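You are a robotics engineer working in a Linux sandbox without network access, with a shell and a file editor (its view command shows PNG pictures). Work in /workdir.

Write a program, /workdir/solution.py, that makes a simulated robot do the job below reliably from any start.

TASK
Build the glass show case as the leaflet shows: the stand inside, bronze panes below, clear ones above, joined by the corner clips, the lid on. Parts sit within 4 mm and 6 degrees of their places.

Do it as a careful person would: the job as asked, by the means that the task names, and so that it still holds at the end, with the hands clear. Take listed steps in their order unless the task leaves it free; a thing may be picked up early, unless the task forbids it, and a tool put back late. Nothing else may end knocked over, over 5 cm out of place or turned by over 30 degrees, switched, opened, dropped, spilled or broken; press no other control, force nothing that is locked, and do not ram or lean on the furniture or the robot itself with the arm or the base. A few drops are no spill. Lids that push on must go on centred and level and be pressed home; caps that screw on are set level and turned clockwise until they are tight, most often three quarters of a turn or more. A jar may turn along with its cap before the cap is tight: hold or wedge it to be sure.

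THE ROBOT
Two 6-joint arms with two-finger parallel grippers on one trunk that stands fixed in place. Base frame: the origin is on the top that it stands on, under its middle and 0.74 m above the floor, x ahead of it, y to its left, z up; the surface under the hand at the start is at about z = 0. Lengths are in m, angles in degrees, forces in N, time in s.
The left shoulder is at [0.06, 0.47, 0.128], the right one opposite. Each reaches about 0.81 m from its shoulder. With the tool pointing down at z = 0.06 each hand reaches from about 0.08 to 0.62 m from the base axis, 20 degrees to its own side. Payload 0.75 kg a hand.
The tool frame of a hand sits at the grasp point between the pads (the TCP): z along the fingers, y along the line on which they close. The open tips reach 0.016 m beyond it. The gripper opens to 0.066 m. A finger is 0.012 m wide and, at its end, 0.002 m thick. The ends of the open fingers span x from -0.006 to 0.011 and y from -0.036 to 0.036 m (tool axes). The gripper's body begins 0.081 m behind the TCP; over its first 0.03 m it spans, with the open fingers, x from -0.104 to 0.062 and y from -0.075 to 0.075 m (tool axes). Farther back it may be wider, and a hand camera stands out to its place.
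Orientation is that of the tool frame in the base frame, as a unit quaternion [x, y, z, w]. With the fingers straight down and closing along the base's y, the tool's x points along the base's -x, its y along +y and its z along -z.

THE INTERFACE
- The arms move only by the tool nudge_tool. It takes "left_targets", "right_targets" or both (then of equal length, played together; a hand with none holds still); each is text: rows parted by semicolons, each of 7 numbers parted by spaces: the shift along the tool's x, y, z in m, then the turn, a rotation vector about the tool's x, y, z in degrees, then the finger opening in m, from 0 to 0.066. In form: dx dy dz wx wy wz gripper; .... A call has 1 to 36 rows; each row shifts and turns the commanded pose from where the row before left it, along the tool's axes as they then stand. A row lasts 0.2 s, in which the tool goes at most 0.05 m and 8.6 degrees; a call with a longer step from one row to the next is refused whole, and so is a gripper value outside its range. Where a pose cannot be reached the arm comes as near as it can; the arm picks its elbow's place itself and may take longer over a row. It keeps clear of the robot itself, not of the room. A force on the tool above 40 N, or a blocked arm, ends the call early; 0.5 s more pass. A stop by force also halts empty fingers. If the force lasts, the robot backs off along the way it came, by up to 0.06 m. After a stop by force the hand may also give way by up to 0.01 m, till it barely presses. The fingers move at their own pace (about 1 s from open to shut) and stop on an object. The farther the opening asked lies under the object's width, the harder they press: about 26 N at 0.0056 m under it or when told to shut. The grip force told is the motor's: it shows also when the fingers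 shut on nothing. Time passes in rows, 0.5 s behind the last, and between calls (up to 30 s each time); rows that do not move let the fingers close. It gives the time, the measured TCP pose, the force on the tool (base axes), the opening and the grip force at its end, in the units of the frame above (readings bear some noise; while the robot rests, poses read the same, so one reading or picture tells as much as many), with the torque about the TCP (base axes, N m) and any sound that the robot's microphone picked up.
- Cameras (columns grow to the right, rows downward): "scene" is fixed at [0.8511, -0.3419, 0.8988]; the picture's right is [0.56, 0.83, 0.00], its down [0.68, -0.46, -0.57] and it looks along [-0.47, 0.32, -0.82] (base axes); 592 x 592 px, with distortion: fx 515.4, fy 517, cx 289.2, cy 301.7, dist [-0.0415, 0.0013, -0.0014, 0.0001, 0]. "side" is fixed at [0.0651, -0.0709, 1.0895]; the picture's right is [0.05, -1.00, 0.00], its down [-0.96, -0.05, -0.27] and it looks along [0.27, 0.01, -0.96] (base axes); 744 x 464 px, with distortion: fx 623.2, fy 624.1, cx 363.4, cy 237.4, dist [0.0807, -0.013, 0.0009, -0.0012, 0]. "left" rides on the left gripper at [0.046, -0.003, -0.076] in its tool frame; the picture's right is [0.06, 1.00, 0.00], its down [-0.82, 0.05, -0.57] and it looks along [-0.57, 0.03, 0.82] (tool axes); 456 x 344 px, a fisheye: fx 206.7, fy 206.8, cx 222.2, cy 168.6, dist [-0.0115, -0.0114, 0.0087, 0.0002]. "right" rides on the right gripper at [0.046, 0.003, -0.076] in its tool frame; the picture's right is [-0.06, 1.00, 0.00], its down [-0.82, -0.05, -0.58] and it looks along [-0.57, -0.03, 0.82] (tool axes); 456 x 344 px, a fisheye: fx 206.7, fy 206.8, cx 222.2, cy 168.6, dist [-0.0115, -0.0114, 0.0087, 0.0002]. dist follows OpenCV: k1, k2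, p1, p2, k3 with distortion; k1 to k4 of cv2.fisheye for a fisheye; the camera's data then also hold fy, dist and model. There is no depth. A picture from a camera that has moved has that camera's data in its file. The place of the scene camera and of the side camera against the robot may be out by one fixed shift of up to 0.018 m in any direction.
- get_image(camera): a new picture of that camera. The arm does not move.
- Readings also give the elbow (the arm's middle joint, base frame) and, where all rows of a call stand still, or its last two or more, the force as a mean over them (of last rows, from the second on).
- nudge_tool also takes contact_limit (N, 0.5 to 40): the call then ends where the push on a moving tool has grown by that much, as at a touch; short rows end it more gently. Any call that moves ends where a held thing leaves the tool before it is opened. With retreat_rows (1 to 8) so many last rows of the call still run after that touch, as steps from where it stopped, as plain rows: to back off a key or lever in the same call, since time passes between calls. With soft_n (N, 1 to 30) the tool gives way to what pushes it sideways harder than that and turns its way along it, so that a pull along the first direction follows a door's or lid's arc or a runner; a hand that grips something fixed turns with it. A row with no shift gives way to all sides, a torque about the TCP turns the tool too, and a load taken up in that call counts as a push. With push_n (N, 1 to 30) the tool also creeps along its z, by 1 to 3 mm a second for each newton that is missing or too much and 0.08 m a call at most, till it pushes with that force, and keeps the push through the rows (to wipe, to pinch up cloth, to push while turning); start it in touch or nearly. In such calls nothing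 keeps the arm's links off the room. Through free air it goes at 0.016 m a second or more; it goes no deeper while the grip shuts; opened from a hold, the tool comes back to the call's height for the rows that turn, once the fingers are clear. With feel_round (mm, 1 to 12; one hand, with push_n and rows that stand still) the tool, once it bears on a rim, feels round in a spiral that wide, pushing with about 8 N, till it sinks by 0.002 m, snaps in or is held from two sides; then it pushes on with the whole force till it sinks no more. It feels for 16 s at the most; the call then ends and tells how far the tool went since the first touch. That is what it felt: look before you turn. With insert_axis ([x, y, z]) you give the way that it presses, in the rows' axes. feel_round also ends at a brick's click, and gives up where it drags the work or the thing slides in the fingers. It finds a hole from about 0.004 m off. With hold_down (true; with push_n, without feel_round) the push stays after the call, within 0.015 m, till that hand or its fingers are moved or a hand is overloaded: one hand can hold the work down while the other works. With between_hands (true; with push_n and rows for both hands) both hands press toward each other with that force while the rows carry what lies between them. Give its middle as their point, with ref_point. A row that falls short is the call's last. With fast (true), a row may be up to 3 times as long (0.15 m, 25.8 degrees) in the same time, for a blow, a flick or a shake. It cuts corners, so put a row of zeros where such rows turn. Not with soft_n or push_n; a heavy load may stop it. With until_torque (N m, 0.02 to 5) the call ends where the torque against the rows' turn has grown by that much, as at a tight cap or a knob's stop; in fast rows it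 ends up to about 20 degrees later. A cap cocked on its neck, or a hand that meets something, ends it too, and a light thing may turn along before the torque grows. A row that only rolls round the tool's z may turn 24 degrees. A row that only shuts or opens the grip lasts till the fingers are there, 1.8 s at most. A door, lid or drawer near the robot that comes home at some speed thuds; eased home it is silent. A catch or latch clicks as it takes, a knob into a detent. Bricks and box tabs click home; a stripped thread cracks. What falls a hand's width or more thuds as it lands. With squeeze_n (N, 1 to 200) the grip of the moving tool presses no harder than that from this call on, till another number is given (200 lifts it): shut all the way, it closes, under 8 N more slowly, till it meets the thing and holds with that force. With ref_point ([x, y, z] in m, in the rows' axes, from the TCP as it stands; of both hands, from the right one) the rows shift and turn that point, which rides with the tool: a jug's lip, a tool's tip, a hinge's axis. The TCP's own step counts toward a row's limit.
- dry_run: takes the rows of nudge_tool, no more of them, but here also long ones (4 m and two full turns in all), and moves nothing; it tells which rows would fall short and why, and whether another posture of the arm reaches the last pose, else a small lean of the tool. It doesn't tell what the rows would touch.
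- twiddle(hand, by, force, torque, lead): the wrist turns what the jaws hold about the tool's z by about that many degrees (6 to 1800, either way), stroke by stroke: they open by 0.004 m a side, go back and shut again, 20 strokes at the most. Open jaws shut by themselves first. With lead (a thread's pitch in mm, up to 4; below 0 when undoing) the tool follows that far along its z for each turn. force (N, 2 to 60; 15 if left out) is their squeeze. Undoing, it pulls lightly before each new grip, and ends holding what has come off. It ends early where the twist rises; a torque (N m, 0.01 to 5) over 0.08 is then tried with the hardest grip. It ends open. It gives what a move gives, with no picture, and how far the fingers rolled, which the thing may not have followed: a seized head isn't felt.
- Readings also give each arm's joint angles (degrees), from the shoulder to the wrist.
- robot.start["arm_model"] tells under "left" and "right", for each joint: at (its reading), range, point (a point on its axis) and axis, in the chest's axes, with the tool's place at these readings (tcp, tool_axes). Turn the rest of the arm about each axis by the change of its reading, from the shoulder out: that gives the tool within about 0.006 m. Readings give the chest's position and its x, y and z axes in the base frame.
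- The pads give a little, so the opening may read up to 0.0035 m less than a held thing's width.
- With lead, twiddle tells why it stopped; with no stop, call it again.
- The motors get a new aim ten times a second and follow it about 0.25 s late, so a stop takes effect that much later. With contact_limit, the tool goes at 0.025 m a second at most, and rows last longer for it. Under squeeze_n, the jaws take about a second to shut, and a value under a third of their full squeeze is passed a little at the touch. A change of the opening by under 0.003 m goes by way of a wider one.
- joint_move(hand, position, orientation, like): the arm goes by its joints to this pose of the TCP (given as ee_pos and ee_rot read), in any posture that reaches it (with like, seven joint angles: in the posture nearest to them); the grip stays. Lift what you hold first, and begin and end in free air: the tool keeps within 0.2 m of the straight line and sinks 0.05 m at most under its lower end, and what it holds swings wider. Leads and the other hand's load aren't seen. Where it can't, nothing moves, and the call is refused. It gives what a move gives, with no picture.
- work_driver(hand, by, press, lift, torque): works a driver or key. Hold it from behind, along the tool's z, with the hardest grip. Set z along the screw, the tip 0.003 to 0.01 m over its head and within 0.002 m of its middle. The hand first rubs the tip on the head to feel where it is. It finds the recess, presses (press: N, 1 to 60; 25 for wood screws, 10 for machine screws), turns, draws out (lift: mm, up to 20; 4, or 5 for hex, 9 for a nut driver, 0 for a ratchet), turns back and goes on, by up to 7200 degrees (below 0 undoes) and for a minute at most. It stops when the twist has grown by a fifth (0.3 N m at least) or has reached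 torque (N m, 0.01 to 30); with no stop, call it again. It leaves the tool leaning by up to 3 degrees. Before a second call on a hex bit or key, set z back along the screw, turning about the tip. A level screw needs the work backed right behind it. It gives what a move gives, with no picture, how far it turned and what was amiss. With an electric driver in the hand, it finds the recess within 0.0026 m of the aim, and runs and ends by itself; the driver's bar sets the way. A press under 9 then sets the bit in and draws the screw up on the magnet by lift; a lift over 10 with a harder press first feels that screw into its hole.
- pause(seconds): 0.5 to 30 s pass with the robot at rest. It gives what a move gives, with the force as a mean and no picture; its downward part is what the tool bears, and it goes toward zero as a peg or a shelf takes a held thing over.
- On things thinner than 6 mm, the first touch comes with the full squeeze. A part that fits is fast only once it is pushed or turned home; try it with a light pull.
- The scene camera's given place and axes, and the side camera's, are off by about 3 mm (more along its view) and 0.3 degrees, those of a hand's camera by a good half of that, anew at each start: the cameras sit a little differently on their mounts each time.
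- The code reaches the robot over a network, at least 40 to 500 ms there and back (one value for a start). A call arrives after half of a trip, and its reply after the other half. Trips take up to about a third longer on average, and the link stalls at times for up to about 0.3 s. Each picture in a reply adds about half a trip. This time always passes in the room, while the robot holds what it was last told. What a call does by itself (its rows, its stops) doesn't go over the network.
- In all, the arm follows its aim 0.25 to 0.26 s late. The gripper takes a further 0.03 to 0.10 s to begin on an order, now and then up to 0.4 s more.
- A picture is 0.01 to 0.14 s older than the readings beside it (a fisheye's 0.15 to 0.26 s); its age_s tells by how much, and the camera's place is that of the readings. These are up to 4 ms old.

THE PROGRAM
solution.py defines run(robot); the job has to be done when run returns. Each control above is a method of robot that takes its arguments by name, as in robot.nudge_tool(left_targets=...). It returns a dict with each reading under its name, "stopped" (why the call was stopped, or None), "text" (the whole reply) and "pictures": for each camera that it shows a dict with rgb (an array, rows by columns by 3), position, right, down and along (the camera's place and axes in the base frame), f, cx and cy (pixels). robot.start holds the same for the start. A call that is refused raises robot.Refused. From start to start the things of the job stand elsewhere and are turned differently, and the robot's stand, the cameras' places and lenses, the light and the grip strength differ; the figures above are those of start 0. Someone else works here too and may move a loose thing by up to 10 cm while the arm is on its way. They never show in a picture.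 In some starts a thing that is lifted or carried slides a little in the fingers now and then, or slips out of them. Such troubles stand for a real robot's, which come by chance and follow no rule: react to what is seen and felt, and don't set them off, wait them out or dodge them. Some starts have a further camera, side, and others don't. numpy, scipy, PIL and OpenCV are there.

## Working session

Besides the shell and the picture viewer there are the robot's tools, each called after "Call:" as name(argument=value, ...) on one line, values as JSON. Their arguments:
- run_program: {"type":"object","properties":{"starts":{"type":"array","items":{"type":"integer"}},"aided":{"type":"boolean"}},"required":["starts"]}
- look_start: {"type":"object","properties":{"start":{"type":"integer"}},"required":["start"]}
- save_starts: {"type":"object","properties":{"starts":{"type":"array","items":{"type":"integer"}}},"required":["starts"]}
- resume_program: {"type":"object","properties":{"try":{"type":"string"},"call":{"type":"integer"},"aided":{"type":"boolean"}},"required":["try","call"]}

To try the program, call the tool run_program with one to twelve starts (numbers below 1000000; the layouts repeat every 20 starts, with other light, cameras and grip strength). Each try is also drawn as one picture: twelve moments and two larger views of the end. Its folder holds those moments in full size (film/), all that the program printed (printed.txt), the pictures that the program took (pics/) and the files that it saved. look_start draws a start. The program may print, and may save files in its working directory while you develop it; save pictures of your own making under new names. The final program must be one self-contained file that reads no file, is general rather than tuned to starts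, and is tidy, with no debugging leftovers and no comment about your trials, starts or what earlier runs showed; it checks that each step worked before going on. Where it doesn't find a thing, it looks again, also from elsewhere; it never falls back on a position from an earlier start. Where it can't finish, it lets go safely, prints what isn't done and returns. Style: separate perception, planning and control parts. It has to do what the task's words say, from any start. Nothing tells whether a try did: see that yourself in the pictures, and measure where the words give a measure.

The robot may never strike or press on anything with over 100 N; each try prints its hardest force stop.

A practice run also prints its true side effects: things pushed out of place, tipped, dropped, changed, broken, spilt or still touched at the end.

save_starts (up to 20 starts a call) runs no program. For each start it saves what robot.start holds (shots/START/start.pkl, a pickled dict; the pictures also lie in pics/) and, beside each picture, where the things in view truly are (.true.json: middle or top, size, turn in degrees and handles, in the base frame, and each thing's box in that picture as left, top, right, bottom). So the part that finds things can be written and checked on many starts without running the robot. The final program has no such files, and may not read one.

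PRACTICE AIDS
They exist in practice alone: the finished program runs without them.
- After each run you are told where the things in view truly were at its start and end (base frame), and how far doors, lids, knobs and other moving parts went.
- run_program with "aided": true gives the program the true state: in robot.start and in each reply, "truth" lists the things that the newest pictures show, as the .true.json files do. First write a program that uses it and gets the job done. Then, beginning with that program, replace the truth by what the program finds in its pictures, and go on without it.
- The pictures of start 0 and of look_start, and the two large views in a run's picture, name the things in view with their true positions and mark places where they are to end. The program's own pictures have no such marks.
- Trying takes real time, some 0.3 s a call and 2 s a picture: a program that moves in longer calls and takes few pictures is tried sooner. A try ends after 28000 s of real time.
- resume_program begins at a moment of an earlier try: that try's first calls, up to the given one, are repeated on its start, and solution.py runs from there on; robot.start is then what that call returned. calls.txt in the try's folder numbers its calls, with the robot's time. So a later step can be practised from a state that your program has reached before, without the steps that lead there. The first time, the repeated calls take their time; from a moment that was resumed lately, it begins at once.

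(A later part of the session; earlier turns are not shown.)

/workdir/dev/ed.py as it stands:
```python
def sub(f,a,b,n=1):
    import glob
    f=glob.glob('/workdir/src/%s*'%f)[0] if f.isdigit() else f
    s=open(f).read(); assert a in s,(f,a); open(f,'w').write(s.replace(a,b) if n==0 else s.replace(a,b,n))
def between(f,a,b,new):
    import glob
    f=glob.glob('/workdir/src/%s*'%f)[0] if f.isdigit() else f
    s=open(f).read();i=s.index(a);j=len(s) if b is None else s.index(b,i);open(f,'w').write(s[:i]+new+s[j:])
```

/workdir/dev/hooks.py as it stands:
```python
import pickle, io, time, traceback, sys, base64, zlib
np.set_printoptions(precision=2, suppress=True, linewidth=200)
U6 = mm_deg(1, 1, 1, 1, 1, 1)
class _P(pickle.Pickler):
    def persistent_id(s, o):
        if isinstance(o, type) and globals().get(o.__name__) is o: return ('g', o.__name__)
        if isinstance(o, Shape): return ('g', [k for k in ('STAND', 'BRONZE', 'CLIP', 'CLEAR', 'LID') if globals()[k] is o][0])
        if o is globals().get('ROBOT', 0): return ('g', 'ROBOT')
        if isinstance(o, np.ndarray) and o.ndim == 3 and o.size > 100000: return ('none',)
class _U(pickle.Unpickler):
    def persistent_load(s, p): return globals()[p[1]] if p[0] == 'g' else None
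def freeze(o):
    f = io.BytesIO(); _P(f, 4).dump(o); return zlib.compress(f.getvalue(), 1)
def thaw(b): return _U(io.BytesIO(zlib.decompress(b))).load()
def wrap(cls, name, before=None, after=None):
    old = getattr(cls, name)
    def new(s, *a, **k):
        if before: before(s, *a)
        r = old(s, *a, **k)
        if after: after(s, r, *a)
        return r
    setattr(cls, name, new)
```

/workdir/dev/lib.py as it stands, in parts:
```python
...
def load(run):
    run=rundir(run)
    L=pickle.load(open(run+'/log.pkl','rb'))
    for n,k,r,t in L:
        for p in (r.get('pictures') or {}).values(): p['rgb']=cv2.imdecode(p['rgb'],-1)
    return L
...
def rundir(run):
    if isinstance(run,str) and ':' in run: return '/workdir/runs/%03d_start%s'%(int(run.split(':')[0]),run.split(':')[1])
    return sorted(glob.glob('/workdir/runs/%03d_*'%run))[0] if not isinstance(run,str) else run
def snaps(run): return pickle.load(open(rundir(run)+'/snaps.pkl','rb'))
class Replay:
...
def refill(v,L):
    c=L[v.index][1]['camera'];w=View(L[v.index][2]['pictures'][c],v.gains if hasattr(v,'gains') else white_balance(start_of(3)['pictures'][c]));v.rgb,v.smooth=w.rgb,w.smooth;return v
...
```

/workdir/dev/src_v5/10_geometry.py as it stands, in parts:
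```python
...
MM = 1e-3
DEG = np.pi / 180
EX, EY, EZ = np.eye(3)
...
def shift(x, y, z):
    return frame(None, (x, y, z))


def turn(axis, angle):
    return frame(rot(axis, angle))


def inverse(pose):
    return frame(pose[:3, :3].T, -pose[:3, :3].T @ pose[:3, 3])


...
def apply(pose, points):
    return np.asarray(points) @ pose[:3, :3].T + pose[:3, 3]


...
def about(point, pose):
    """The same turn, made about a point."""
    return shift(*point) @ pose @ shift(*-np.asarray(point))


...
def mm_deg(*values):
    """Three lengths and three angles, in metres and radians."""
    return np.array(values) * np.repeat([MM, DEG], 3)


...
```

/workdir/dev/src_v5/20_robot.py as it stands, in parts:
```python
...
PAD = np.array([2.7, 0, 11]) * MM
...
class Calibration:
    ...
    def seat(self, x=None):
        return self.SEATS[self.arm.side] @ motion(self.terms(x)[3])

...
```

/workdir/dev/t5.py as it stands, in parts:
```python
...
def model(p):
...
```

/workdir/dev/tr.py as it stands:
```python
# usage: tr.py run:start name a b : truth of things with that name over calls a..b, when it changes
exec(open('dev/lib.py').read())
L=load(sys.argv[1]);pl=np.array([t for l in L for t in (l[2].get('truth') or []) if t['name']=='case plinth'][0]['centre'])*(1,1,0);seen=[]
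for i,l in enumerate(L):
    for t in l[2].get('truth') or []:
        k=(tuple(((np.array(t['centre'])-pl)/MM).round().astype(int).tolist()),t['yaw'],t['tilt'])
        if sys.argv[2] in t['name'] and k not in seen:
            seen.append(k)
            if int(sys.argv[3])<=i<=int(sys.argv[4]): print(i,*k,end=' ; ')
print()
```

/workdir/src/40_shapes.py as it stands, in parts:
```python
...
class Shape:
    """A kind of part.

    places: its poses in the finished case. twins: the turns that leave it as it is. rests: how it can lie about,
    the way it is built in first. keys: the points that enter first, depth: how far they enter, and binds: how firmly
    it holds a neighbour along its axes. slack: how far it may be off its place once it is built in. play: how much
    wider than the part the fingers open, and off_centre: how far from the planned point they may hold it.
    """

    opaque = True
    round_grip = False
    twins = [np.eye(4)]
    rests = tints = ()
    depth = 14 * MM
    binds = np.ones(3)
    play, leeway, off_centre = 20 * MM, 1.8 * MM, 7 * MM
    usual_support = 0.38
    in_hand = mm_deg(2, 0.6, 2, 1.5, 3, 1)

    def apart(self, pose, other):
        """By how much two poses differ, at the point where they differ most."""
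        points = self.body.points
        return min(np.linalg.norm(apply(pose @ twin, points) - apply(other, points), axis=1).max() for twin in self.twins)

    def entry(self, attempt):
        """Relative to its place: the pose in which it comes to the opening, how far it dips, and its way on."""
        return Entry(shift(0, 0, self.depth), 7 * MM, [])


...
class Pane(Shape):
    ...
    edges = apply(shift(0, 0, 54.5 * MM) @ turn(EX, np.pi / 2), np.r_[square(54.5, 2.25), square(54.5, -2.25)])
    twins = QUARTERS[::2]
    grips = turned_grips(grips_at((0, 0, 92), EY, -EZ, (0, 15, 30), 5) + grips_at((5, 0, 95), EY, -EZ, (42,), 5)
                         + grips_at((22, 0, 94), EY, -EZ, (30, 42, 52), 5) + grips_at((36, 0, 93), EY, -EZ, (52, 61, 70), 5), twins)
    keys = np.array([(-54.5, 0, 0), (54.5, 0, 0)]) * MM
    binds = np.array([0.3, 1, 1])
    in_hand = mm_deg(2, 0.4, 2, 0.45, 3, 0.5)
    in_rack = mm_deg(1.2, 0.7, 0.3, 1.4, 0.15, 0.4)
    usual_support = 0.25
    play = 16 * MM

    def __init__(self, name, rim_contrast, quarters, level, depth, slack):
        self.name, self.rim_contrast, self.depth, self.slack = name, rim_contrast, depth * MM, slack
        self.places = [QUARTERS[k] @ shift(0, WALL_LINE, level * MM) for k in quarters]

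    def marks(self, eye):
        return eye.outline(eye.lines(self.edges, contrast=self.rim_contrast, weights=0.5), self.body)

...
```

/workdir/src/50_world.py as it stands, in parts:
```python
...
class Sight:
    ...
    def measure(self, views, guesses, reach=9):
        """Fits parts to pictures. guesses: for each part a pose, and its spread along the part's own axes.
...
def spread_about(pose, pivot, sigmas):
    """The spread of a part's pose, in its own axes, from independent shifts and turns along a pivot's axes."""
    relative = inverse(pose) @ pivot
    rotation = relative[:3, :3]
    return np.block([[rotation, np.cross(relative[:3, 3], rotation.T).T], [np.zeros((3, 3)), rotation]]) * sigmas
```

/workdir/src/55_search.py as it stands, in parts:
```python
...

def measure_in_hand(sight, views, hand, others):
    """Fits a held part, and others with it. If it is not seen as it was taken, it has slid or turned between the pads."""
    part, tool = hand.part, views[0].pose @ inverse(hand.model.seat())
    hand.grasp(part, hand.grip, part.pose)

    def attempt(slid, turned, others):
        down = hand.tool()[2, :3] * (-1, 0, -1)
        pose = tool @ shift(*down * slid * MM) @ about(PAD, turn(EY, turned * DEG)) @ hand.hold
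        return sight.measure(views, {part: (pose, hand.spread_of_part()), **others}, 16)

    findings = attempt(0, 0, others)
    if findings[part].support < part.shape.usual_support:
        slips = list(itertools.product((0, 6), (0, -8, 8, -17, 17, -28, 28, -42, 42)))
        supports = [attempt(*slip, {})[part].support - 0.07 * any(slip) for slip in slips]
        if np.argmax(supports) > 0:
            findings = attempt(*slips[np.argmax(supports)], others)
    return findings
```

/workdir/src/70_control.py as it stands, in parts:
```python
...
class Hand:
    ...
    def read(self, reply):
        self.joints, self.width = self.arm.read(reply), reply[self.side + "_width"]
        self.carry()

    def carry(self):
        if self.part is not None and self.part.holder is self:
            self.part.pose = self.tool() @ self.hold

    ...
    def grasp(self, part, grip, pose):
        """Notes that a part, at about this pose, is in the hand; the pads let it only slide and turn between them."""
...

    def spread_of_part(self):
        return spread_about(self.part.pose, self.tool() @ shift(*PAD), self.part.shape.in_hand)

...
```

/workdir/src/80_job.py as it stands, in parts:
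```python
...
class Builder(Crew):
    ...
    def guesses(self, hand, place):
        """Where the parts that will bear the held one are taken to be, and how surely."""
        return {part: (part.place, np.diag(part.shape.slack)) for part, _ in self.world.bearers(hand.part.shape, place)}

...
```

```bash
cd /workdir; python3 - <<'E'
import pickle,numpy as np
o=pickle.load(open('/tmp/pv_a.pkl','rb'))+pickle.load(open('/tmp/pv_b.pkl','rb'))
for name in ('bronze pane','clear pane','clip','stand','lid'):
    g=[x for x in o if x[2]==name and x[3]<4]
    own=np.array([x[4][0] for x in g]);w=np.array([x[4][1] for x in g if len(x[4])>1])
    print(name,len(g),'own',np.percentile(own[:,0],[0,2,10,50,90]).round(2),'n',np.percentile(own[:,1],[0,50]).round(),'watch',np.percentile(w[:,0],[0,2,10,50,90]).round(2),'n',np.percentile(w[:,1],[0,10,50]).round(),'err',np.percentile([x[3] for x in g],[50,90]).round(1))
for x in o:
    if x[3]>=4: print(x[0],x[1],x[2],'%.0f'%x[3],np.round(x[4],2).tolist())
E
```

```text
bronze pane 193 own [0.31 0.39 0.48 0.65 0.8 ] n [28. 74.] watch [0.31 0.35 0.5  0.64 0.85] n [20. 26. 44.] err [1.  2.3]
clear pane 161 own [0.48 0.52 0.61 0.73 0.82] n [40. 87.] watch [0.35 0.4  0.45 0.56 0.72] n [29. 39. 46.] err [1.3 3.2]
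clip 66 own [0.37 0.38 0.43 0.54 0.63] n [ 72. 102.] watch [0.26 0.37 0.56 0.65 0.72] n [52. 79. 95.] err [0.9 1.5]
stand 18 own [0.48 0.49 0.52 0.59 0.69] n [106. 145.] watch [0.35 0.37 0.46 0.53 0.65] n [31. 62. 71.] err [1.3 2.5]
lid 7 own [0.64 0.65 0.66 0.7  0.72] n [140. 142.] watch [0.51 0.51 0.51 0.56 0.63] n [120. 124. 133.] err [1.  1.8]
019:321 315 clip 16 [[0.1, 94.2], [0.31, 87.8]]
019:321 318 clip 18 [[0.15, 93.2], [0.27, 81.4]]
019:321 321 clip 19 [[0.17, 97.2], [0.28, 76.8]]
019:321 324 clip 25 [[0.2, 105.2], [0.29, 74.6]]
019:324 304 clear pane 5 [[0.79, 77.5]]
019:324 416 clear pane 4 [[0.73, 86.5]]
019:325 319 clear pane 6 [[0.67, 82.0]]
019:325 323 clear pane 27 [[0.62, 78.0]]
019:325 327 clear pane 26 [[0.62, 79.0], [0.14, 57.5]]
019:325 333 clear pane 26 [[0.66, 77.5], [0.12, 57.0]]
019:325 338 clear pane 25 [[0.67, 77.5], [0.17, 59.5]]
019:325 343 clear pane 26 [[0.68, 77.5], [0.17, 52.0]]
019:325 348 clear pane 27 [[0.68, 73.5], [0.19, 50.0]]
019:325 353 clear pane 26 [[0.64, 69.0], [0.17, 50.0]]
019:325 363 clear pane 24 [[0.69, 65.5], [0.07, 61.0]]
019:325 369 clear pane 22 [[0.69, 66.0], [0.04, 59.5]]
019:325 375 clear pane 21 [[0.65, 65.5], [0.06, 54.0]]
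019:325 380 clear pane 20 [[0.66, 67.0], [0.04, 57.0]]
019:325 385 clear pane 17 [[0.55, 68.0], [0.04, 59.0]]
019:325 390 clear pane 18 [[0.5, 67.5], [0.03, 56.5]]
019:325 399 clear pane 18 [[0.63, 67.0], [0.06, 75.5]]
019:325 404 clear pane 12 [[0.63, 68.5], [0.44, 58.0]]
019:325 410 clear pane 10 [[0.59, 68.0], [0.48, 73.5]]
019:325 416 clear pane 10 [[0.59, 67.0], [0.45, 74.0]]
019:325 421 clear pane 11 [[0.52, 72.5], [0.47, 74.5]]
019:325 426 clear pane 12 [[0.5, 73.5], [0.45, 72.0]]
019:327 285 clear pane 4 [[0.77, 83.5]]
019:327 290 clear pane 7 [[0.76, 85.0]]
019:327 471 clear pane 5 [[0.73, 84.5]]
019:331 338 clear pane 5 [[0.75, 60.5]]
019:331 408 clear pane 5 [[0.82, 106.0]]
019:331 411 clear pane 7 [[0.78, 106.5]]
019:331 454 clear pane 6 [[0.8, 91.0]]
019:333 56 bronze pane 7 [[0.68, 76.5]]
019:333 83 bronze pane 6 [[0.61, 88.5]]
019:333 368 clear pane 5 [[0.87, 91.0]]
019:333 396 clear pane 4 [[0.73, 100.0]]
019:333 436 clear pane 8 [[0.74, 88.0]]
019:334 292 clear pane 5 [[0.69, 81.5]]
019:334 296 clear pane 11 [[0.7, 82.5]]
019:334 300 clear pane 11 [[0.78, 81.0], [0.33, 56.0]]
019:334 306 clear pane 11 [[0.7, 81.0], [0.23, 66.0]]
019:334 313 clear pane 14 [[0.69, 83.5], [0.34, 57.5]]
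019:334 322 clear pane 15 [[0.69, 86.0], [0.17, 52.0]]
019:334 329 clear pane 11 [[0.73, 82.5], [0.38, 59.0]]
019:334 336 clear pane 11 [[0.73, 83.0], [0.45, 59.5]]
019:334 434 clear pane 5 [[0.72, 106.5]]
019:334 436 clear pane 7 [[0.71, 109.5]]
019:334 440 clear pane 8 [[0.7, 109.5], [0.47, 53.5]]
019:334 447 clear pane 9 [[0.67, 112.5], [0.47, 54.5]]
019:334 456 clear pane 10 [[0.67, 113.5], [0.49, 53.0]]
019:334 461 clear pane 11 [[0.63, 115.5], [0.47, 54.5]]
019:334 471 clear pane 11 [[0.64, 114.5], [0.3, 42.0]]
019:334 477 clear pane 7 [[0.67, 110.5], [0.3, 41.5]]
019:334 483 clear pane 6 [[0.75, 109.5], [0.34, 41.5]]
019:334 530 clear pane 5 [[0.82, 88.0]]
```

```bash
cd /workdir; python3 dev/meas.py 19:334 300 440; python3 dev/tr.py 19:334 clear 286 310;  python3 dev/tr.py 19:334 clear 428 445
```

```text
300 clear pane 0.60/137 err [ 1.7 -0.6 10.6] tilt 8.1/8 | clip 0.53/119 err [-0.3  0.7  0.3] tilt 0.1/0 | clip 0.50/179 err [ 0.2 -0.9 -0.1] tilt 0.8/0
440 clear pane 0.63/163 err [-0.1  0.6  7.8] tilt 6.8/8 | clip 0.40/117 err [-0.4 -0.   0.3] tilt 0.2/0 | clip 0.48/192 err [-0.8 -0.5 -0. ] tilt 0.3/0
291 (7, -176, 102) -90.0 0 ; 292 (7, -176, 103) -90.0 0 ; 293 (8, -175, 105) -90.0 0 ; 294 (20, -129, 233) 119.0 33 ; 295 (-2, 63, 231) -180.0 7 ; 297 (-4, 62, 207) -180.0 8 ; 298 (-4, 61, 208) -180.0 8 ; 301 (-1, 63, 204) 180.0 5 ; 302 (-1, 63, 204) 180.0 4 ; 304 (0, 63, 204) 180.0 4 ; 307 (0, 65, 204) 179.0 4 ; 308 (0, 64, 205) 179.0 4 ; 309 (0, 64, 204) 179.0 4 ; 
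433 (47, -174, 103) -90.0 0 ; 434 (48, -174, 103) -90.0 0 ; 435 (61, 0, 236) -90.0 6 ; 437 (60, -3, 214) -90.0 8 ; 438 (59, -3, 216) -90.0 8 ; 441 (61, 1, 209) -89.0 5 ; 442 (61, 1, 210) -90.0 5 ; 444 (61, 1, 209) -90.0 5 ; 445 (-1, 61, 193) -180.0 0 ; 
```

View /workdir/v/a.png

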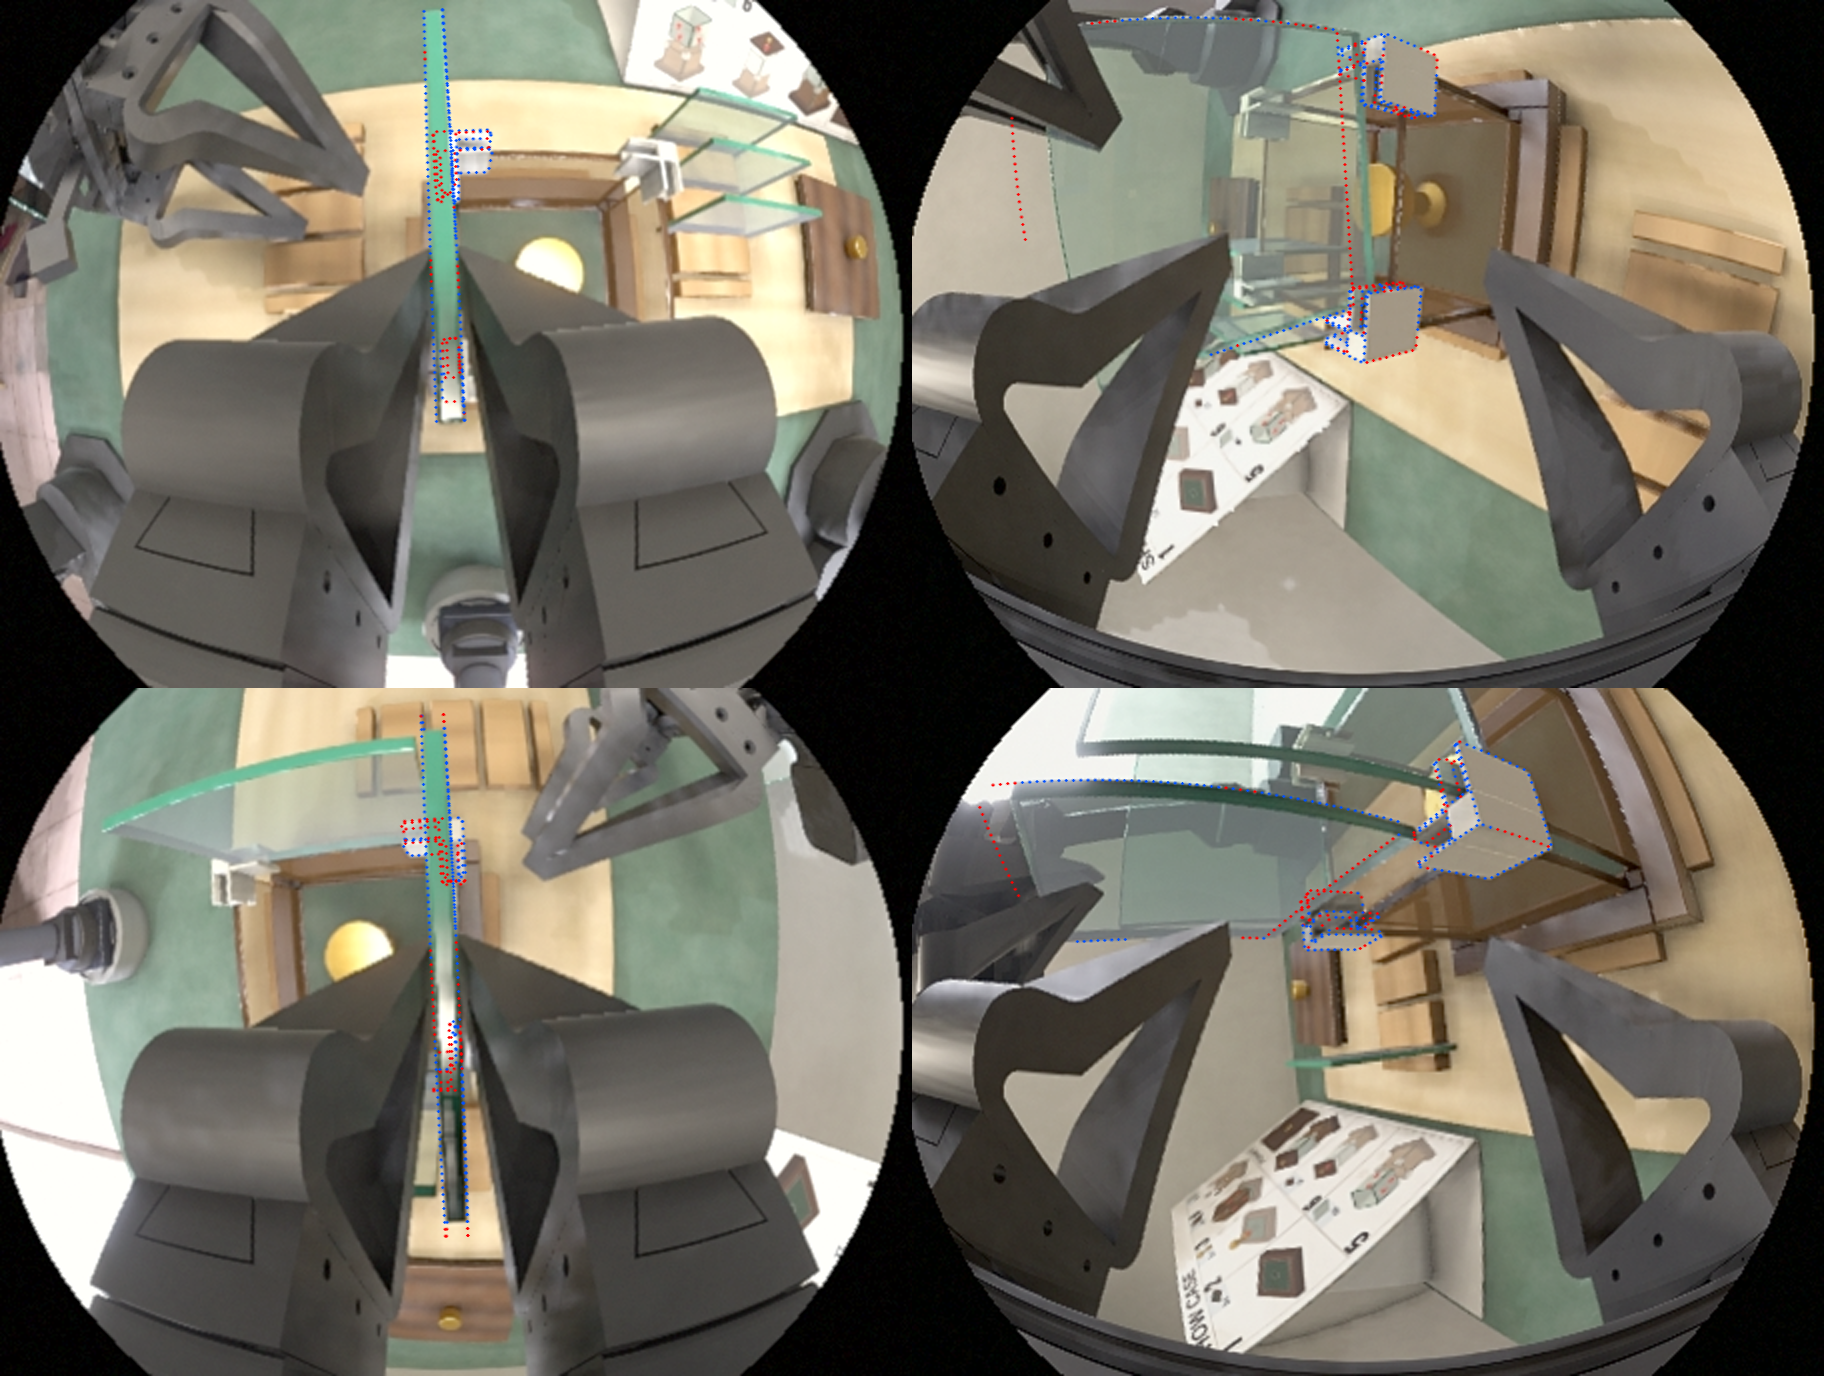

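```bash
cd /workdir; python3 - <<'E'
exec(open('dev/lib.py').read())
for run,side,a,b in (('18:308','left',159,166),('19:325','right',316,324),('19:331','left',125,128),('19:331','left',25,33),('19:336','right',87,90)):
    L=pickle.load(open(rundir(run)+'/log.pkl','rb'))
    print(run)
    for i in range(a,b):
        n,k,r,t=L[i];print('  ',i,n,[x[:-8] for x in k if x.endswith('targets')],'t %.1f'%r['clock'],'w %.1f'%(r[side+'_width']/MM),'f',r[side+'_finger_force'],'z %.0f'%(r[side+'_ee_pos'][2]/MM),r['stopped'],[l for l in r['text'].split('\n') if 'sound' in l or 'heard' in l])
E
```

```text
18:308
   159 nudge_tool ['left'] t 403.4 w 20.8 f 0.0 z 116 None []
   160 nudge_tool ['left'] t 405.0 w 4.4 f 26.9 z 114 None []
   161 nudge_tool ['left'] t 407.2 w 0.0 f 20.9 z 148 None []Traceback (most recent call last):
  File "<stdin>", line 6, in <module>
KeyError: 'clock'
```

```bash
cd /workdir; python3 - <<'E'
exec(open('dev/lib.py').read())
for run,side,a,b in (('18:308','left',159,166),('19:325','right',316,324),('19:331','left',125,128),('19:331','left',25,33),('19:336','right',87,90)):
    L=pickle.load(open(rundir(run)+'/log.pkl','rb'))
    print(run)
    for i in range(a,b):
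        n,k,r,t=L[i]
        if 'clock' in r: print('  ',i,n,[x[:-8] for x in k if x.endswith('targets')],'t %.1f'%r['clock'],'w %.1f'%(r[side+'_width']/MM),'f',r[side+'_finger_force'],'z %.0f'%(r[side+'_ee_pos'][2]/MM),r['stopped'],[l for l in r['text'].split('\n') if 'sound' in l or 'heard' in l])
E
```

```text
18:308
   159 nudge_tool ['left'] t 403.4 w 20.8 f 0.0 z 116 None []
   160 nudge_tool ['left'] t 405.0 w 4.4 f 26.9 z 114 None []
   161 nudge_tool ['left'] t 407.2 w 0.0 f 20.9 z 148 None []
   163 nudge_tool ['right'] t 410.6 w 0.0 f 21.6 z 149 stopped in row 1 (left hand): the held thing left the tool; the commanded pose is now the measured one []
   164 joint_move [] t 411.6 w 0.0 f 21.2 z 149 None []
   165 nudge_tool ['left'] t 413.0 w 22.1 f 0.0 z 149 None []
19:325
   316 nudge_tool ['right'] t 679.9 w 20.7 f 0.0 z 114 None []
   317 nudge_tool ['right'] t 681.3 w 4.4 f 33.3 z 113 None []
   318 nudge_tool ['right'] t 683.3 w 4.4 f 32.9 z 145 None []
   320 nudge_tool ['left'] t 689.2 w 4.3 f 33.6 z 148 None []
   321 nudge_tool ['right'] t 703.9 w 4.3 f 33.5 z 280 None []
   322 nudge_tool ['right'] t 707.9 w 4.3 f 32.9 z 279 None []
19:331
   125 nudge_tool ['left'] t 330.4 w 20.4 f 0.1 z 114 None []
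   126 nudge_tool ['left'] t 331.8 w 4.4 f 23.1 z 114 None []
   127 nudge_tool ['left'] t 334.0 w 0.0 f 18.0 z 148 None []
19:331
   25 nudge_tool ['left'] t 93.2 w 66.2 f 0.1 z 84 None []
   26 nudge_tool ['left'] t 95.3 w 43.2 f 22.4 z 83 None []
   27 nudge_tool ['left'] t 97.5 w 43.2 f 22.9 z 112 None []
   29 nudge_tool ['left'] t 102.1 w 0.0 f 14.6 z 207 stopped in row 11 (left hand): the held thing left the tool; the commanded pose is now the measured one []
   30 joint_move [] t 103.1 w 0.0 f 14.6 z 206 None []
   31 joint_move [] t 104.1 w 0.0 f 15.0 z 206 None []
   32 nudge_tool ['left'] t 105.5 w 22.0 f 0.1 z 206 None []
19:336
   87 nudge_tool ['right'] t 208.3 w 21.7 f 0.0 z 117 None []
   88 nudge_tool ['right'] t 209.5 w 4.3 f 33.4 z 117 None []
   89 nudge_tool ['right'] t 211.5 w 0.0 f 25.7 z 158 None []
```

```bash
cd /workdir; python3 - <<'E'
exec(open('dev/ed.py').read())
between('55','def measure_in_hand(',None,'''def measure_in_hand(sight, views, hand, others):
    """Fits a held part, and others with it. The part may have slid or turned between the pads, even by a lot."""
    part, tool = hand.part, views[0].pose @ inverse(hand.model.seat())
    hand.grasp(part, hand.grip, part.pose)

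    def scan(slid, turned):
        pose = tool @ shift(*tool[2, :3] * (-1, 0, -1) * slid * MM) @ about(PAD, turn(EY, turned * DEG)) @ hand.hold
        return sight.measure(views, {part: (pose, hand.spread_of_part(part.shape.sliding))}, 30)[part]

    findings = sight.measure(views, {part: (tool @ hand.hold, hand.spread_of_part()), **others}, 16)
    slips = [scan(4, 0)]
    if max(findings[part].support, slips[0].support) < part.shape.usual_support:
        slips += [scan(slid, turned) for slid in (0, part.shape.longest_slide) for turned in (-36, -18, 0, 18, 36)]
    slip = max(slips, key=lambda found: found.support)
    if slip.support > findings[part].support + 0.04:
        findings = sight.measure(views, {part: (slip.pose, hand.spread_of_part()), **others}, 9)
    return findings

''')
sub('70','''    def spread_of_part(self):
        return spread_about(self.part.pose, self.tool() @ shift(*PAD), self.part.shape.in_hand)''','''    def spread_of_part(self, slid=0):
        """The spread of the held part's pose; slid is how much more it may have slid and turned between the pads."""
        return spread_about(self.part.pose, self.tool() @ shift(*PAD), self.part.shape.in_hand + slid)''')
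sub('40','''    in_hand = mm_deg(2, 0.6, 2, 1.5, 3, 1)
''','''    in_hand = mm_deg(2, 0.6, 2, 1.5, 3, 1)
    sliding, longest_slide = mm_deg(2, 0, 2, 0, 3, 0), 8
''')
sub('40','''    usual_support = 0.25
''','''    sliding, longest_slide = mm_deg(5, 0, 5, 0, 2, 0), 18
    usual_support = 0.55
''')
E
cat > dev/slidetest.py <<'E'
# usage: slidetest.py glob step : two-view in-hand measures, as logged and with a synthetic slide
exec(open('dev/lib.py').read())
if os.environ.get('X'): exec(os.environ['X'])
TR={'stand':'display stand','clip':'corner clip','lid':'case lid'}
CEN={'stand':(0,0,.034),'clip':(.009,.009,0),'lid':(0,0,.0215)}
step=int(sys.argv[2]);rng=np.random.default_rng(1);res=collections.defaultdict(list);k=0
for d in sorted(glob.glob('runs/'+sys.argv[1])):
    L=load(d);pl=np.array([t for l in L for t in (l[2].get('truth') or []) if t['name']=='case plinth'][0]['centre'])*(1,1,0);last=None
    for tag,i,b in snaps(d):
        if tag!='measure' or i==last: continue
        ROBOT=Replay(L,i);S,views,guesses,*rest=thaw(b);p=next(iter(guesses))
        if p.holder is None or len(views)<2 and isinstance(p.shape,Pane): continue
        last=i;k+=1
        if k%step: continue
        for v in views: refill(v,L)
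        T=[t for v in views for t in (L[v.index][2].get('truth') or []) if t['name']==TR.get(p.shape.name,p.shape.name)]
        err=lambda f:min([np.linalg.norm(np.array(t['centre'])-pl-apply(f.pose,CEN.get(p.shape.name,(0,0,.0545)))) for t in T],default=np.nan)/MM
        h=p.holder;others={q:g for q,g in guesses.items() if q is not p};f0=S.measure(views,guesses,*rest)[p]
        t0=time.time();f1=measure_in_hand(S,views,h,others)[p];t1=time.time()-t0
        big=isinstance(p.shape,Pane);sl=rng.uniform(0,20 if big else 6);tu=rng.normal(0,6 if big else 10)
        tool=h.tool();hold=inverse(tool)@f1.pose
        h.hold=shift(*tool[2,:3]*(1,0,1)*sl*MM)@about(PAD,turn(EY,tu*DEG))@hold;h.carry()
        f2=measure_in_hand(S,views,h,others)[p]
        e=[err(f) for f in (f0,f1,f2)];res[p.shape.name].append(e+[t1])
        if max(e[1:])>4 or e[0]>4: print(d[-3:],i,p.shape.name,len(views),'err %.0f %.0f %.0f'%tuple(e),'sup %.2f %.2f %.2f'%(f0.support,f1.support,f2.support),'slid %.0f %.0f'%(sl,tu),flush=True)
for n,v in res.items(): v=np.array(v);print(n,len(v),'bad',(v[:,:3]>4).sum(0),'median',np.nanmedian(v,0).round(2))
E
(timeout 560 python3 dev/slidetest.py '019_start32[45]' 2 > /tmp/s1.txt 2>&1 &) ; timeout 560 python3 dev/slidetest.py '019_start33[34]' 2; sleep 5; cat /tmp/s1.txt
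```

```text
333 267 clip 2 err 1 1 4 sup 0.55 0.55 0.44 slid 5 20
334 306 clear pane 2 err 11 1 1 sup 0.49 0.58 0.57 slid 7 2
334 322 clear pane 2 err 15 1 1 sup 0.49 0.61 0.61 slid 4 -9
334 336 clear pane 2 err 11 11 14 sup 0.61 0.61 0.60 slid 5 -1
334 360 clear pane 2 err 3 3 14 sup 0.55 0.55 0.59 slid 15 5
334 440 clear pane 2 err 8 8 1 sup 0.63 0.63 0.65 slid 7 4
334 456 clear pane 2 err 10 2 3 sup 0.61 0.66 0.66 slid 7 -6
334 471 clear pane 2 err 11 2 2 sup 0.55 0.65 0.65 slid 4 4
334 483 clear pane 2 err 6 6 2 sup 0.64 0.64 0.68 slid 6 -3
stand 4 bad [0 0 0] median [1.33 1.33 1.17 0.35]
bronze pane 14 bad [0 0 0] median [0.89 0.89 0.94 0.31]
clip 24 bad [0 0 1] median [1.19 1.19 1.02 0.49]
clear pane 26 bad [7 3 2] median [2.51 1.71 1.64 0.56]
lid 5 bad [0 0 0] median [1.53 1.53 1.59 0.61]
325 133 bronze pane 2 err 1 1 7 sup 0.70 0.70 0.60 slid 18 -9
325 261 clip 1 err 1 1 6 sup 0.47 0.47 0.38 slid 3 -23
325 333 clear pane 2 err 26 1 1 sup 0.43 0.61 0.61 slid 4 -9
325 343 clear pane 2 err 26 2 2 sup 0.48 0.61 0.56 slid 5 -1
325 353 clear pane 2 err 26 3 3 sup 0.44 0.56 0.55 slid 1 1
325 369 clear pane 2 err 22 4 16 sup 0.38 0.62 0.58 slid 15 5
325 380 clear pane 2 err 20 3 2 sup 0.38 0.63 0.59 slid 3 0
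325 390 clear pane 2 err 18 2 3 sup 0.29 0.54 0.54 slid 8 3
325 404 clear pane 2 err 12 1 1 sup 0.55 0.70 0.70 slid 9 4
325 416 clear pane 2 err 10 1 2 sup 0.52 0.64 0.64 slid 17 -9
325 426 clear pane 2 err 12 2 2 sup 0.48 0.62 0.60 slid 7 4
stand 7 bad [0 0 0] median [1.22 1.22 1.16 0.4 ]
bronze pane 15 bad [0 0 1] median [1.23 1.23 1.44 0.29]
clip 21 bad [0 0 1] median [1.   1.   1.12 0.39]
clear pane 17 bad [9 0 1] median [10.32  1.6   1.59  0.9 ]
lid 2 bad [0 0 0] median [0.83 0.83 0.86 0.42]
```

```bash
cd /workdir; python3 dev/meas.py 19:334 336 483; grep -v "moved\|judged\|meas " runs/019_start334/trace.txt | sed -n '/^286 FETCH/,/^365/p' | cut -c1-150 | grep -v "hold\|lined"
```

```text
336 clear pane 0.61/142 err [ 0.2 -0.6 10.8] tilt 4.4/5 | clip 0.41/134 err [-1.  -1.2  0.1] tilt 0.8/2 | clip 0.53/190 err [-0.5 -0.7  0.7] tilt 2.3/6
483 clear pane 0.64/151 err [-1.2  2.2  5.1] tilt 3.9/6 | clip 0.38/104 err [-0.4  0.2 -0. ] tilt 0.1/0 | clip 0.41/146 err [-0.9  0.2  1.4] tilt 0.7/0
286 FETCH clear pane right from 5.0 -175.0 15.0 rest - lean 42 t 1420
292 DELIVER right to 0.0 61.0 139.0 final cost 0.8 lean 42
292 insert
298   watcher at 4.3 124.3 118.7
300   survey keys -9.4 -1.6 33.1 | -10.4 -0.7 18.0 rot -0.1 8.0 0.5 seat -0.1 0.4 0.1 -0.0 0.1 -0.3 w 4.3
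306   survey keys -3.9 -1.4 25.6 | -4.2 -0.4 17.7 rot -0.3 4.1 0.5 seat 0.2 1.3 0.2 0.0 0.1 -0.9 w 4.3
313   survey keys -0.7 2.6 26.4 | -0.8 -0.2 21.8 rot -0.1 2.4 -1.5 seat -0.2 1.1 -0.0 0.0 -0.1 0.6 w 4.3
318    stroked, above aim by 7.5 at -1.4 63.1 159.7
319   FAILED
322   survey keys 2.1 0.0 21.5 | 1.7 -0.1 29.8 rot 0.3 -4.3 -0.1 seat -1.1 2.4 0.0 0.0 -0.0 0.1 w 4.3
324    stroked, above aim by 9.8 at 6.0 64.6 162.1
325   FAILED
327   watcher at 104.3 104.8 81.2
329   survey keys -11.8 6.6 35.5 | -14.4 2.9 11.9 rot 0.4 12.5 -2.0 seat -0.4 0.9 0.3 0.0 -0.1 1.7 w 4.4
336   survey keys -4.9 -2.2 26.6 | -5.3 1.9 18.0 rot -0.5 4.5 2.2 seat 0.2 3.0 0.2 0.0 -0.1 0.3 w 4.3
341   survey keys -5.1 0.6 22.6 | -5.5 1.2 13.5 rot -0.7 4.8 0.3 seat 0.6 2.6 0.2 0.0 -0.1 0.1 w 4.3
348   survey keys -3.3 1.9 30.8 | -3.5 1.9 23.9 rot 0.2 3.7 0.0 seat 0.6 2.5 0.0 0.0 -0.0 0.2 w 4.3
349    stroked, above aim by 5.9 at -2.0 66.4 158.2
350   FAILED
353   survey keys 2.4 1.4 20.8 | 2.2 2.2 27.5 rot 0.2 -3.5 0.4 seat -0.4 0.2 0.1 0.0 -0.1 0.1 w 4.3
360   survey keys 2.1 -1.3 22.0 | 1.8 -0.9 29.6 rot 0.2 -4.0 0.2 seat -0.5 0.1 0.1 0.0 -0.1 -0.1 w 4.3
365    stroked, above aim by 1.6 at 2.0 61.1 154.0
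```

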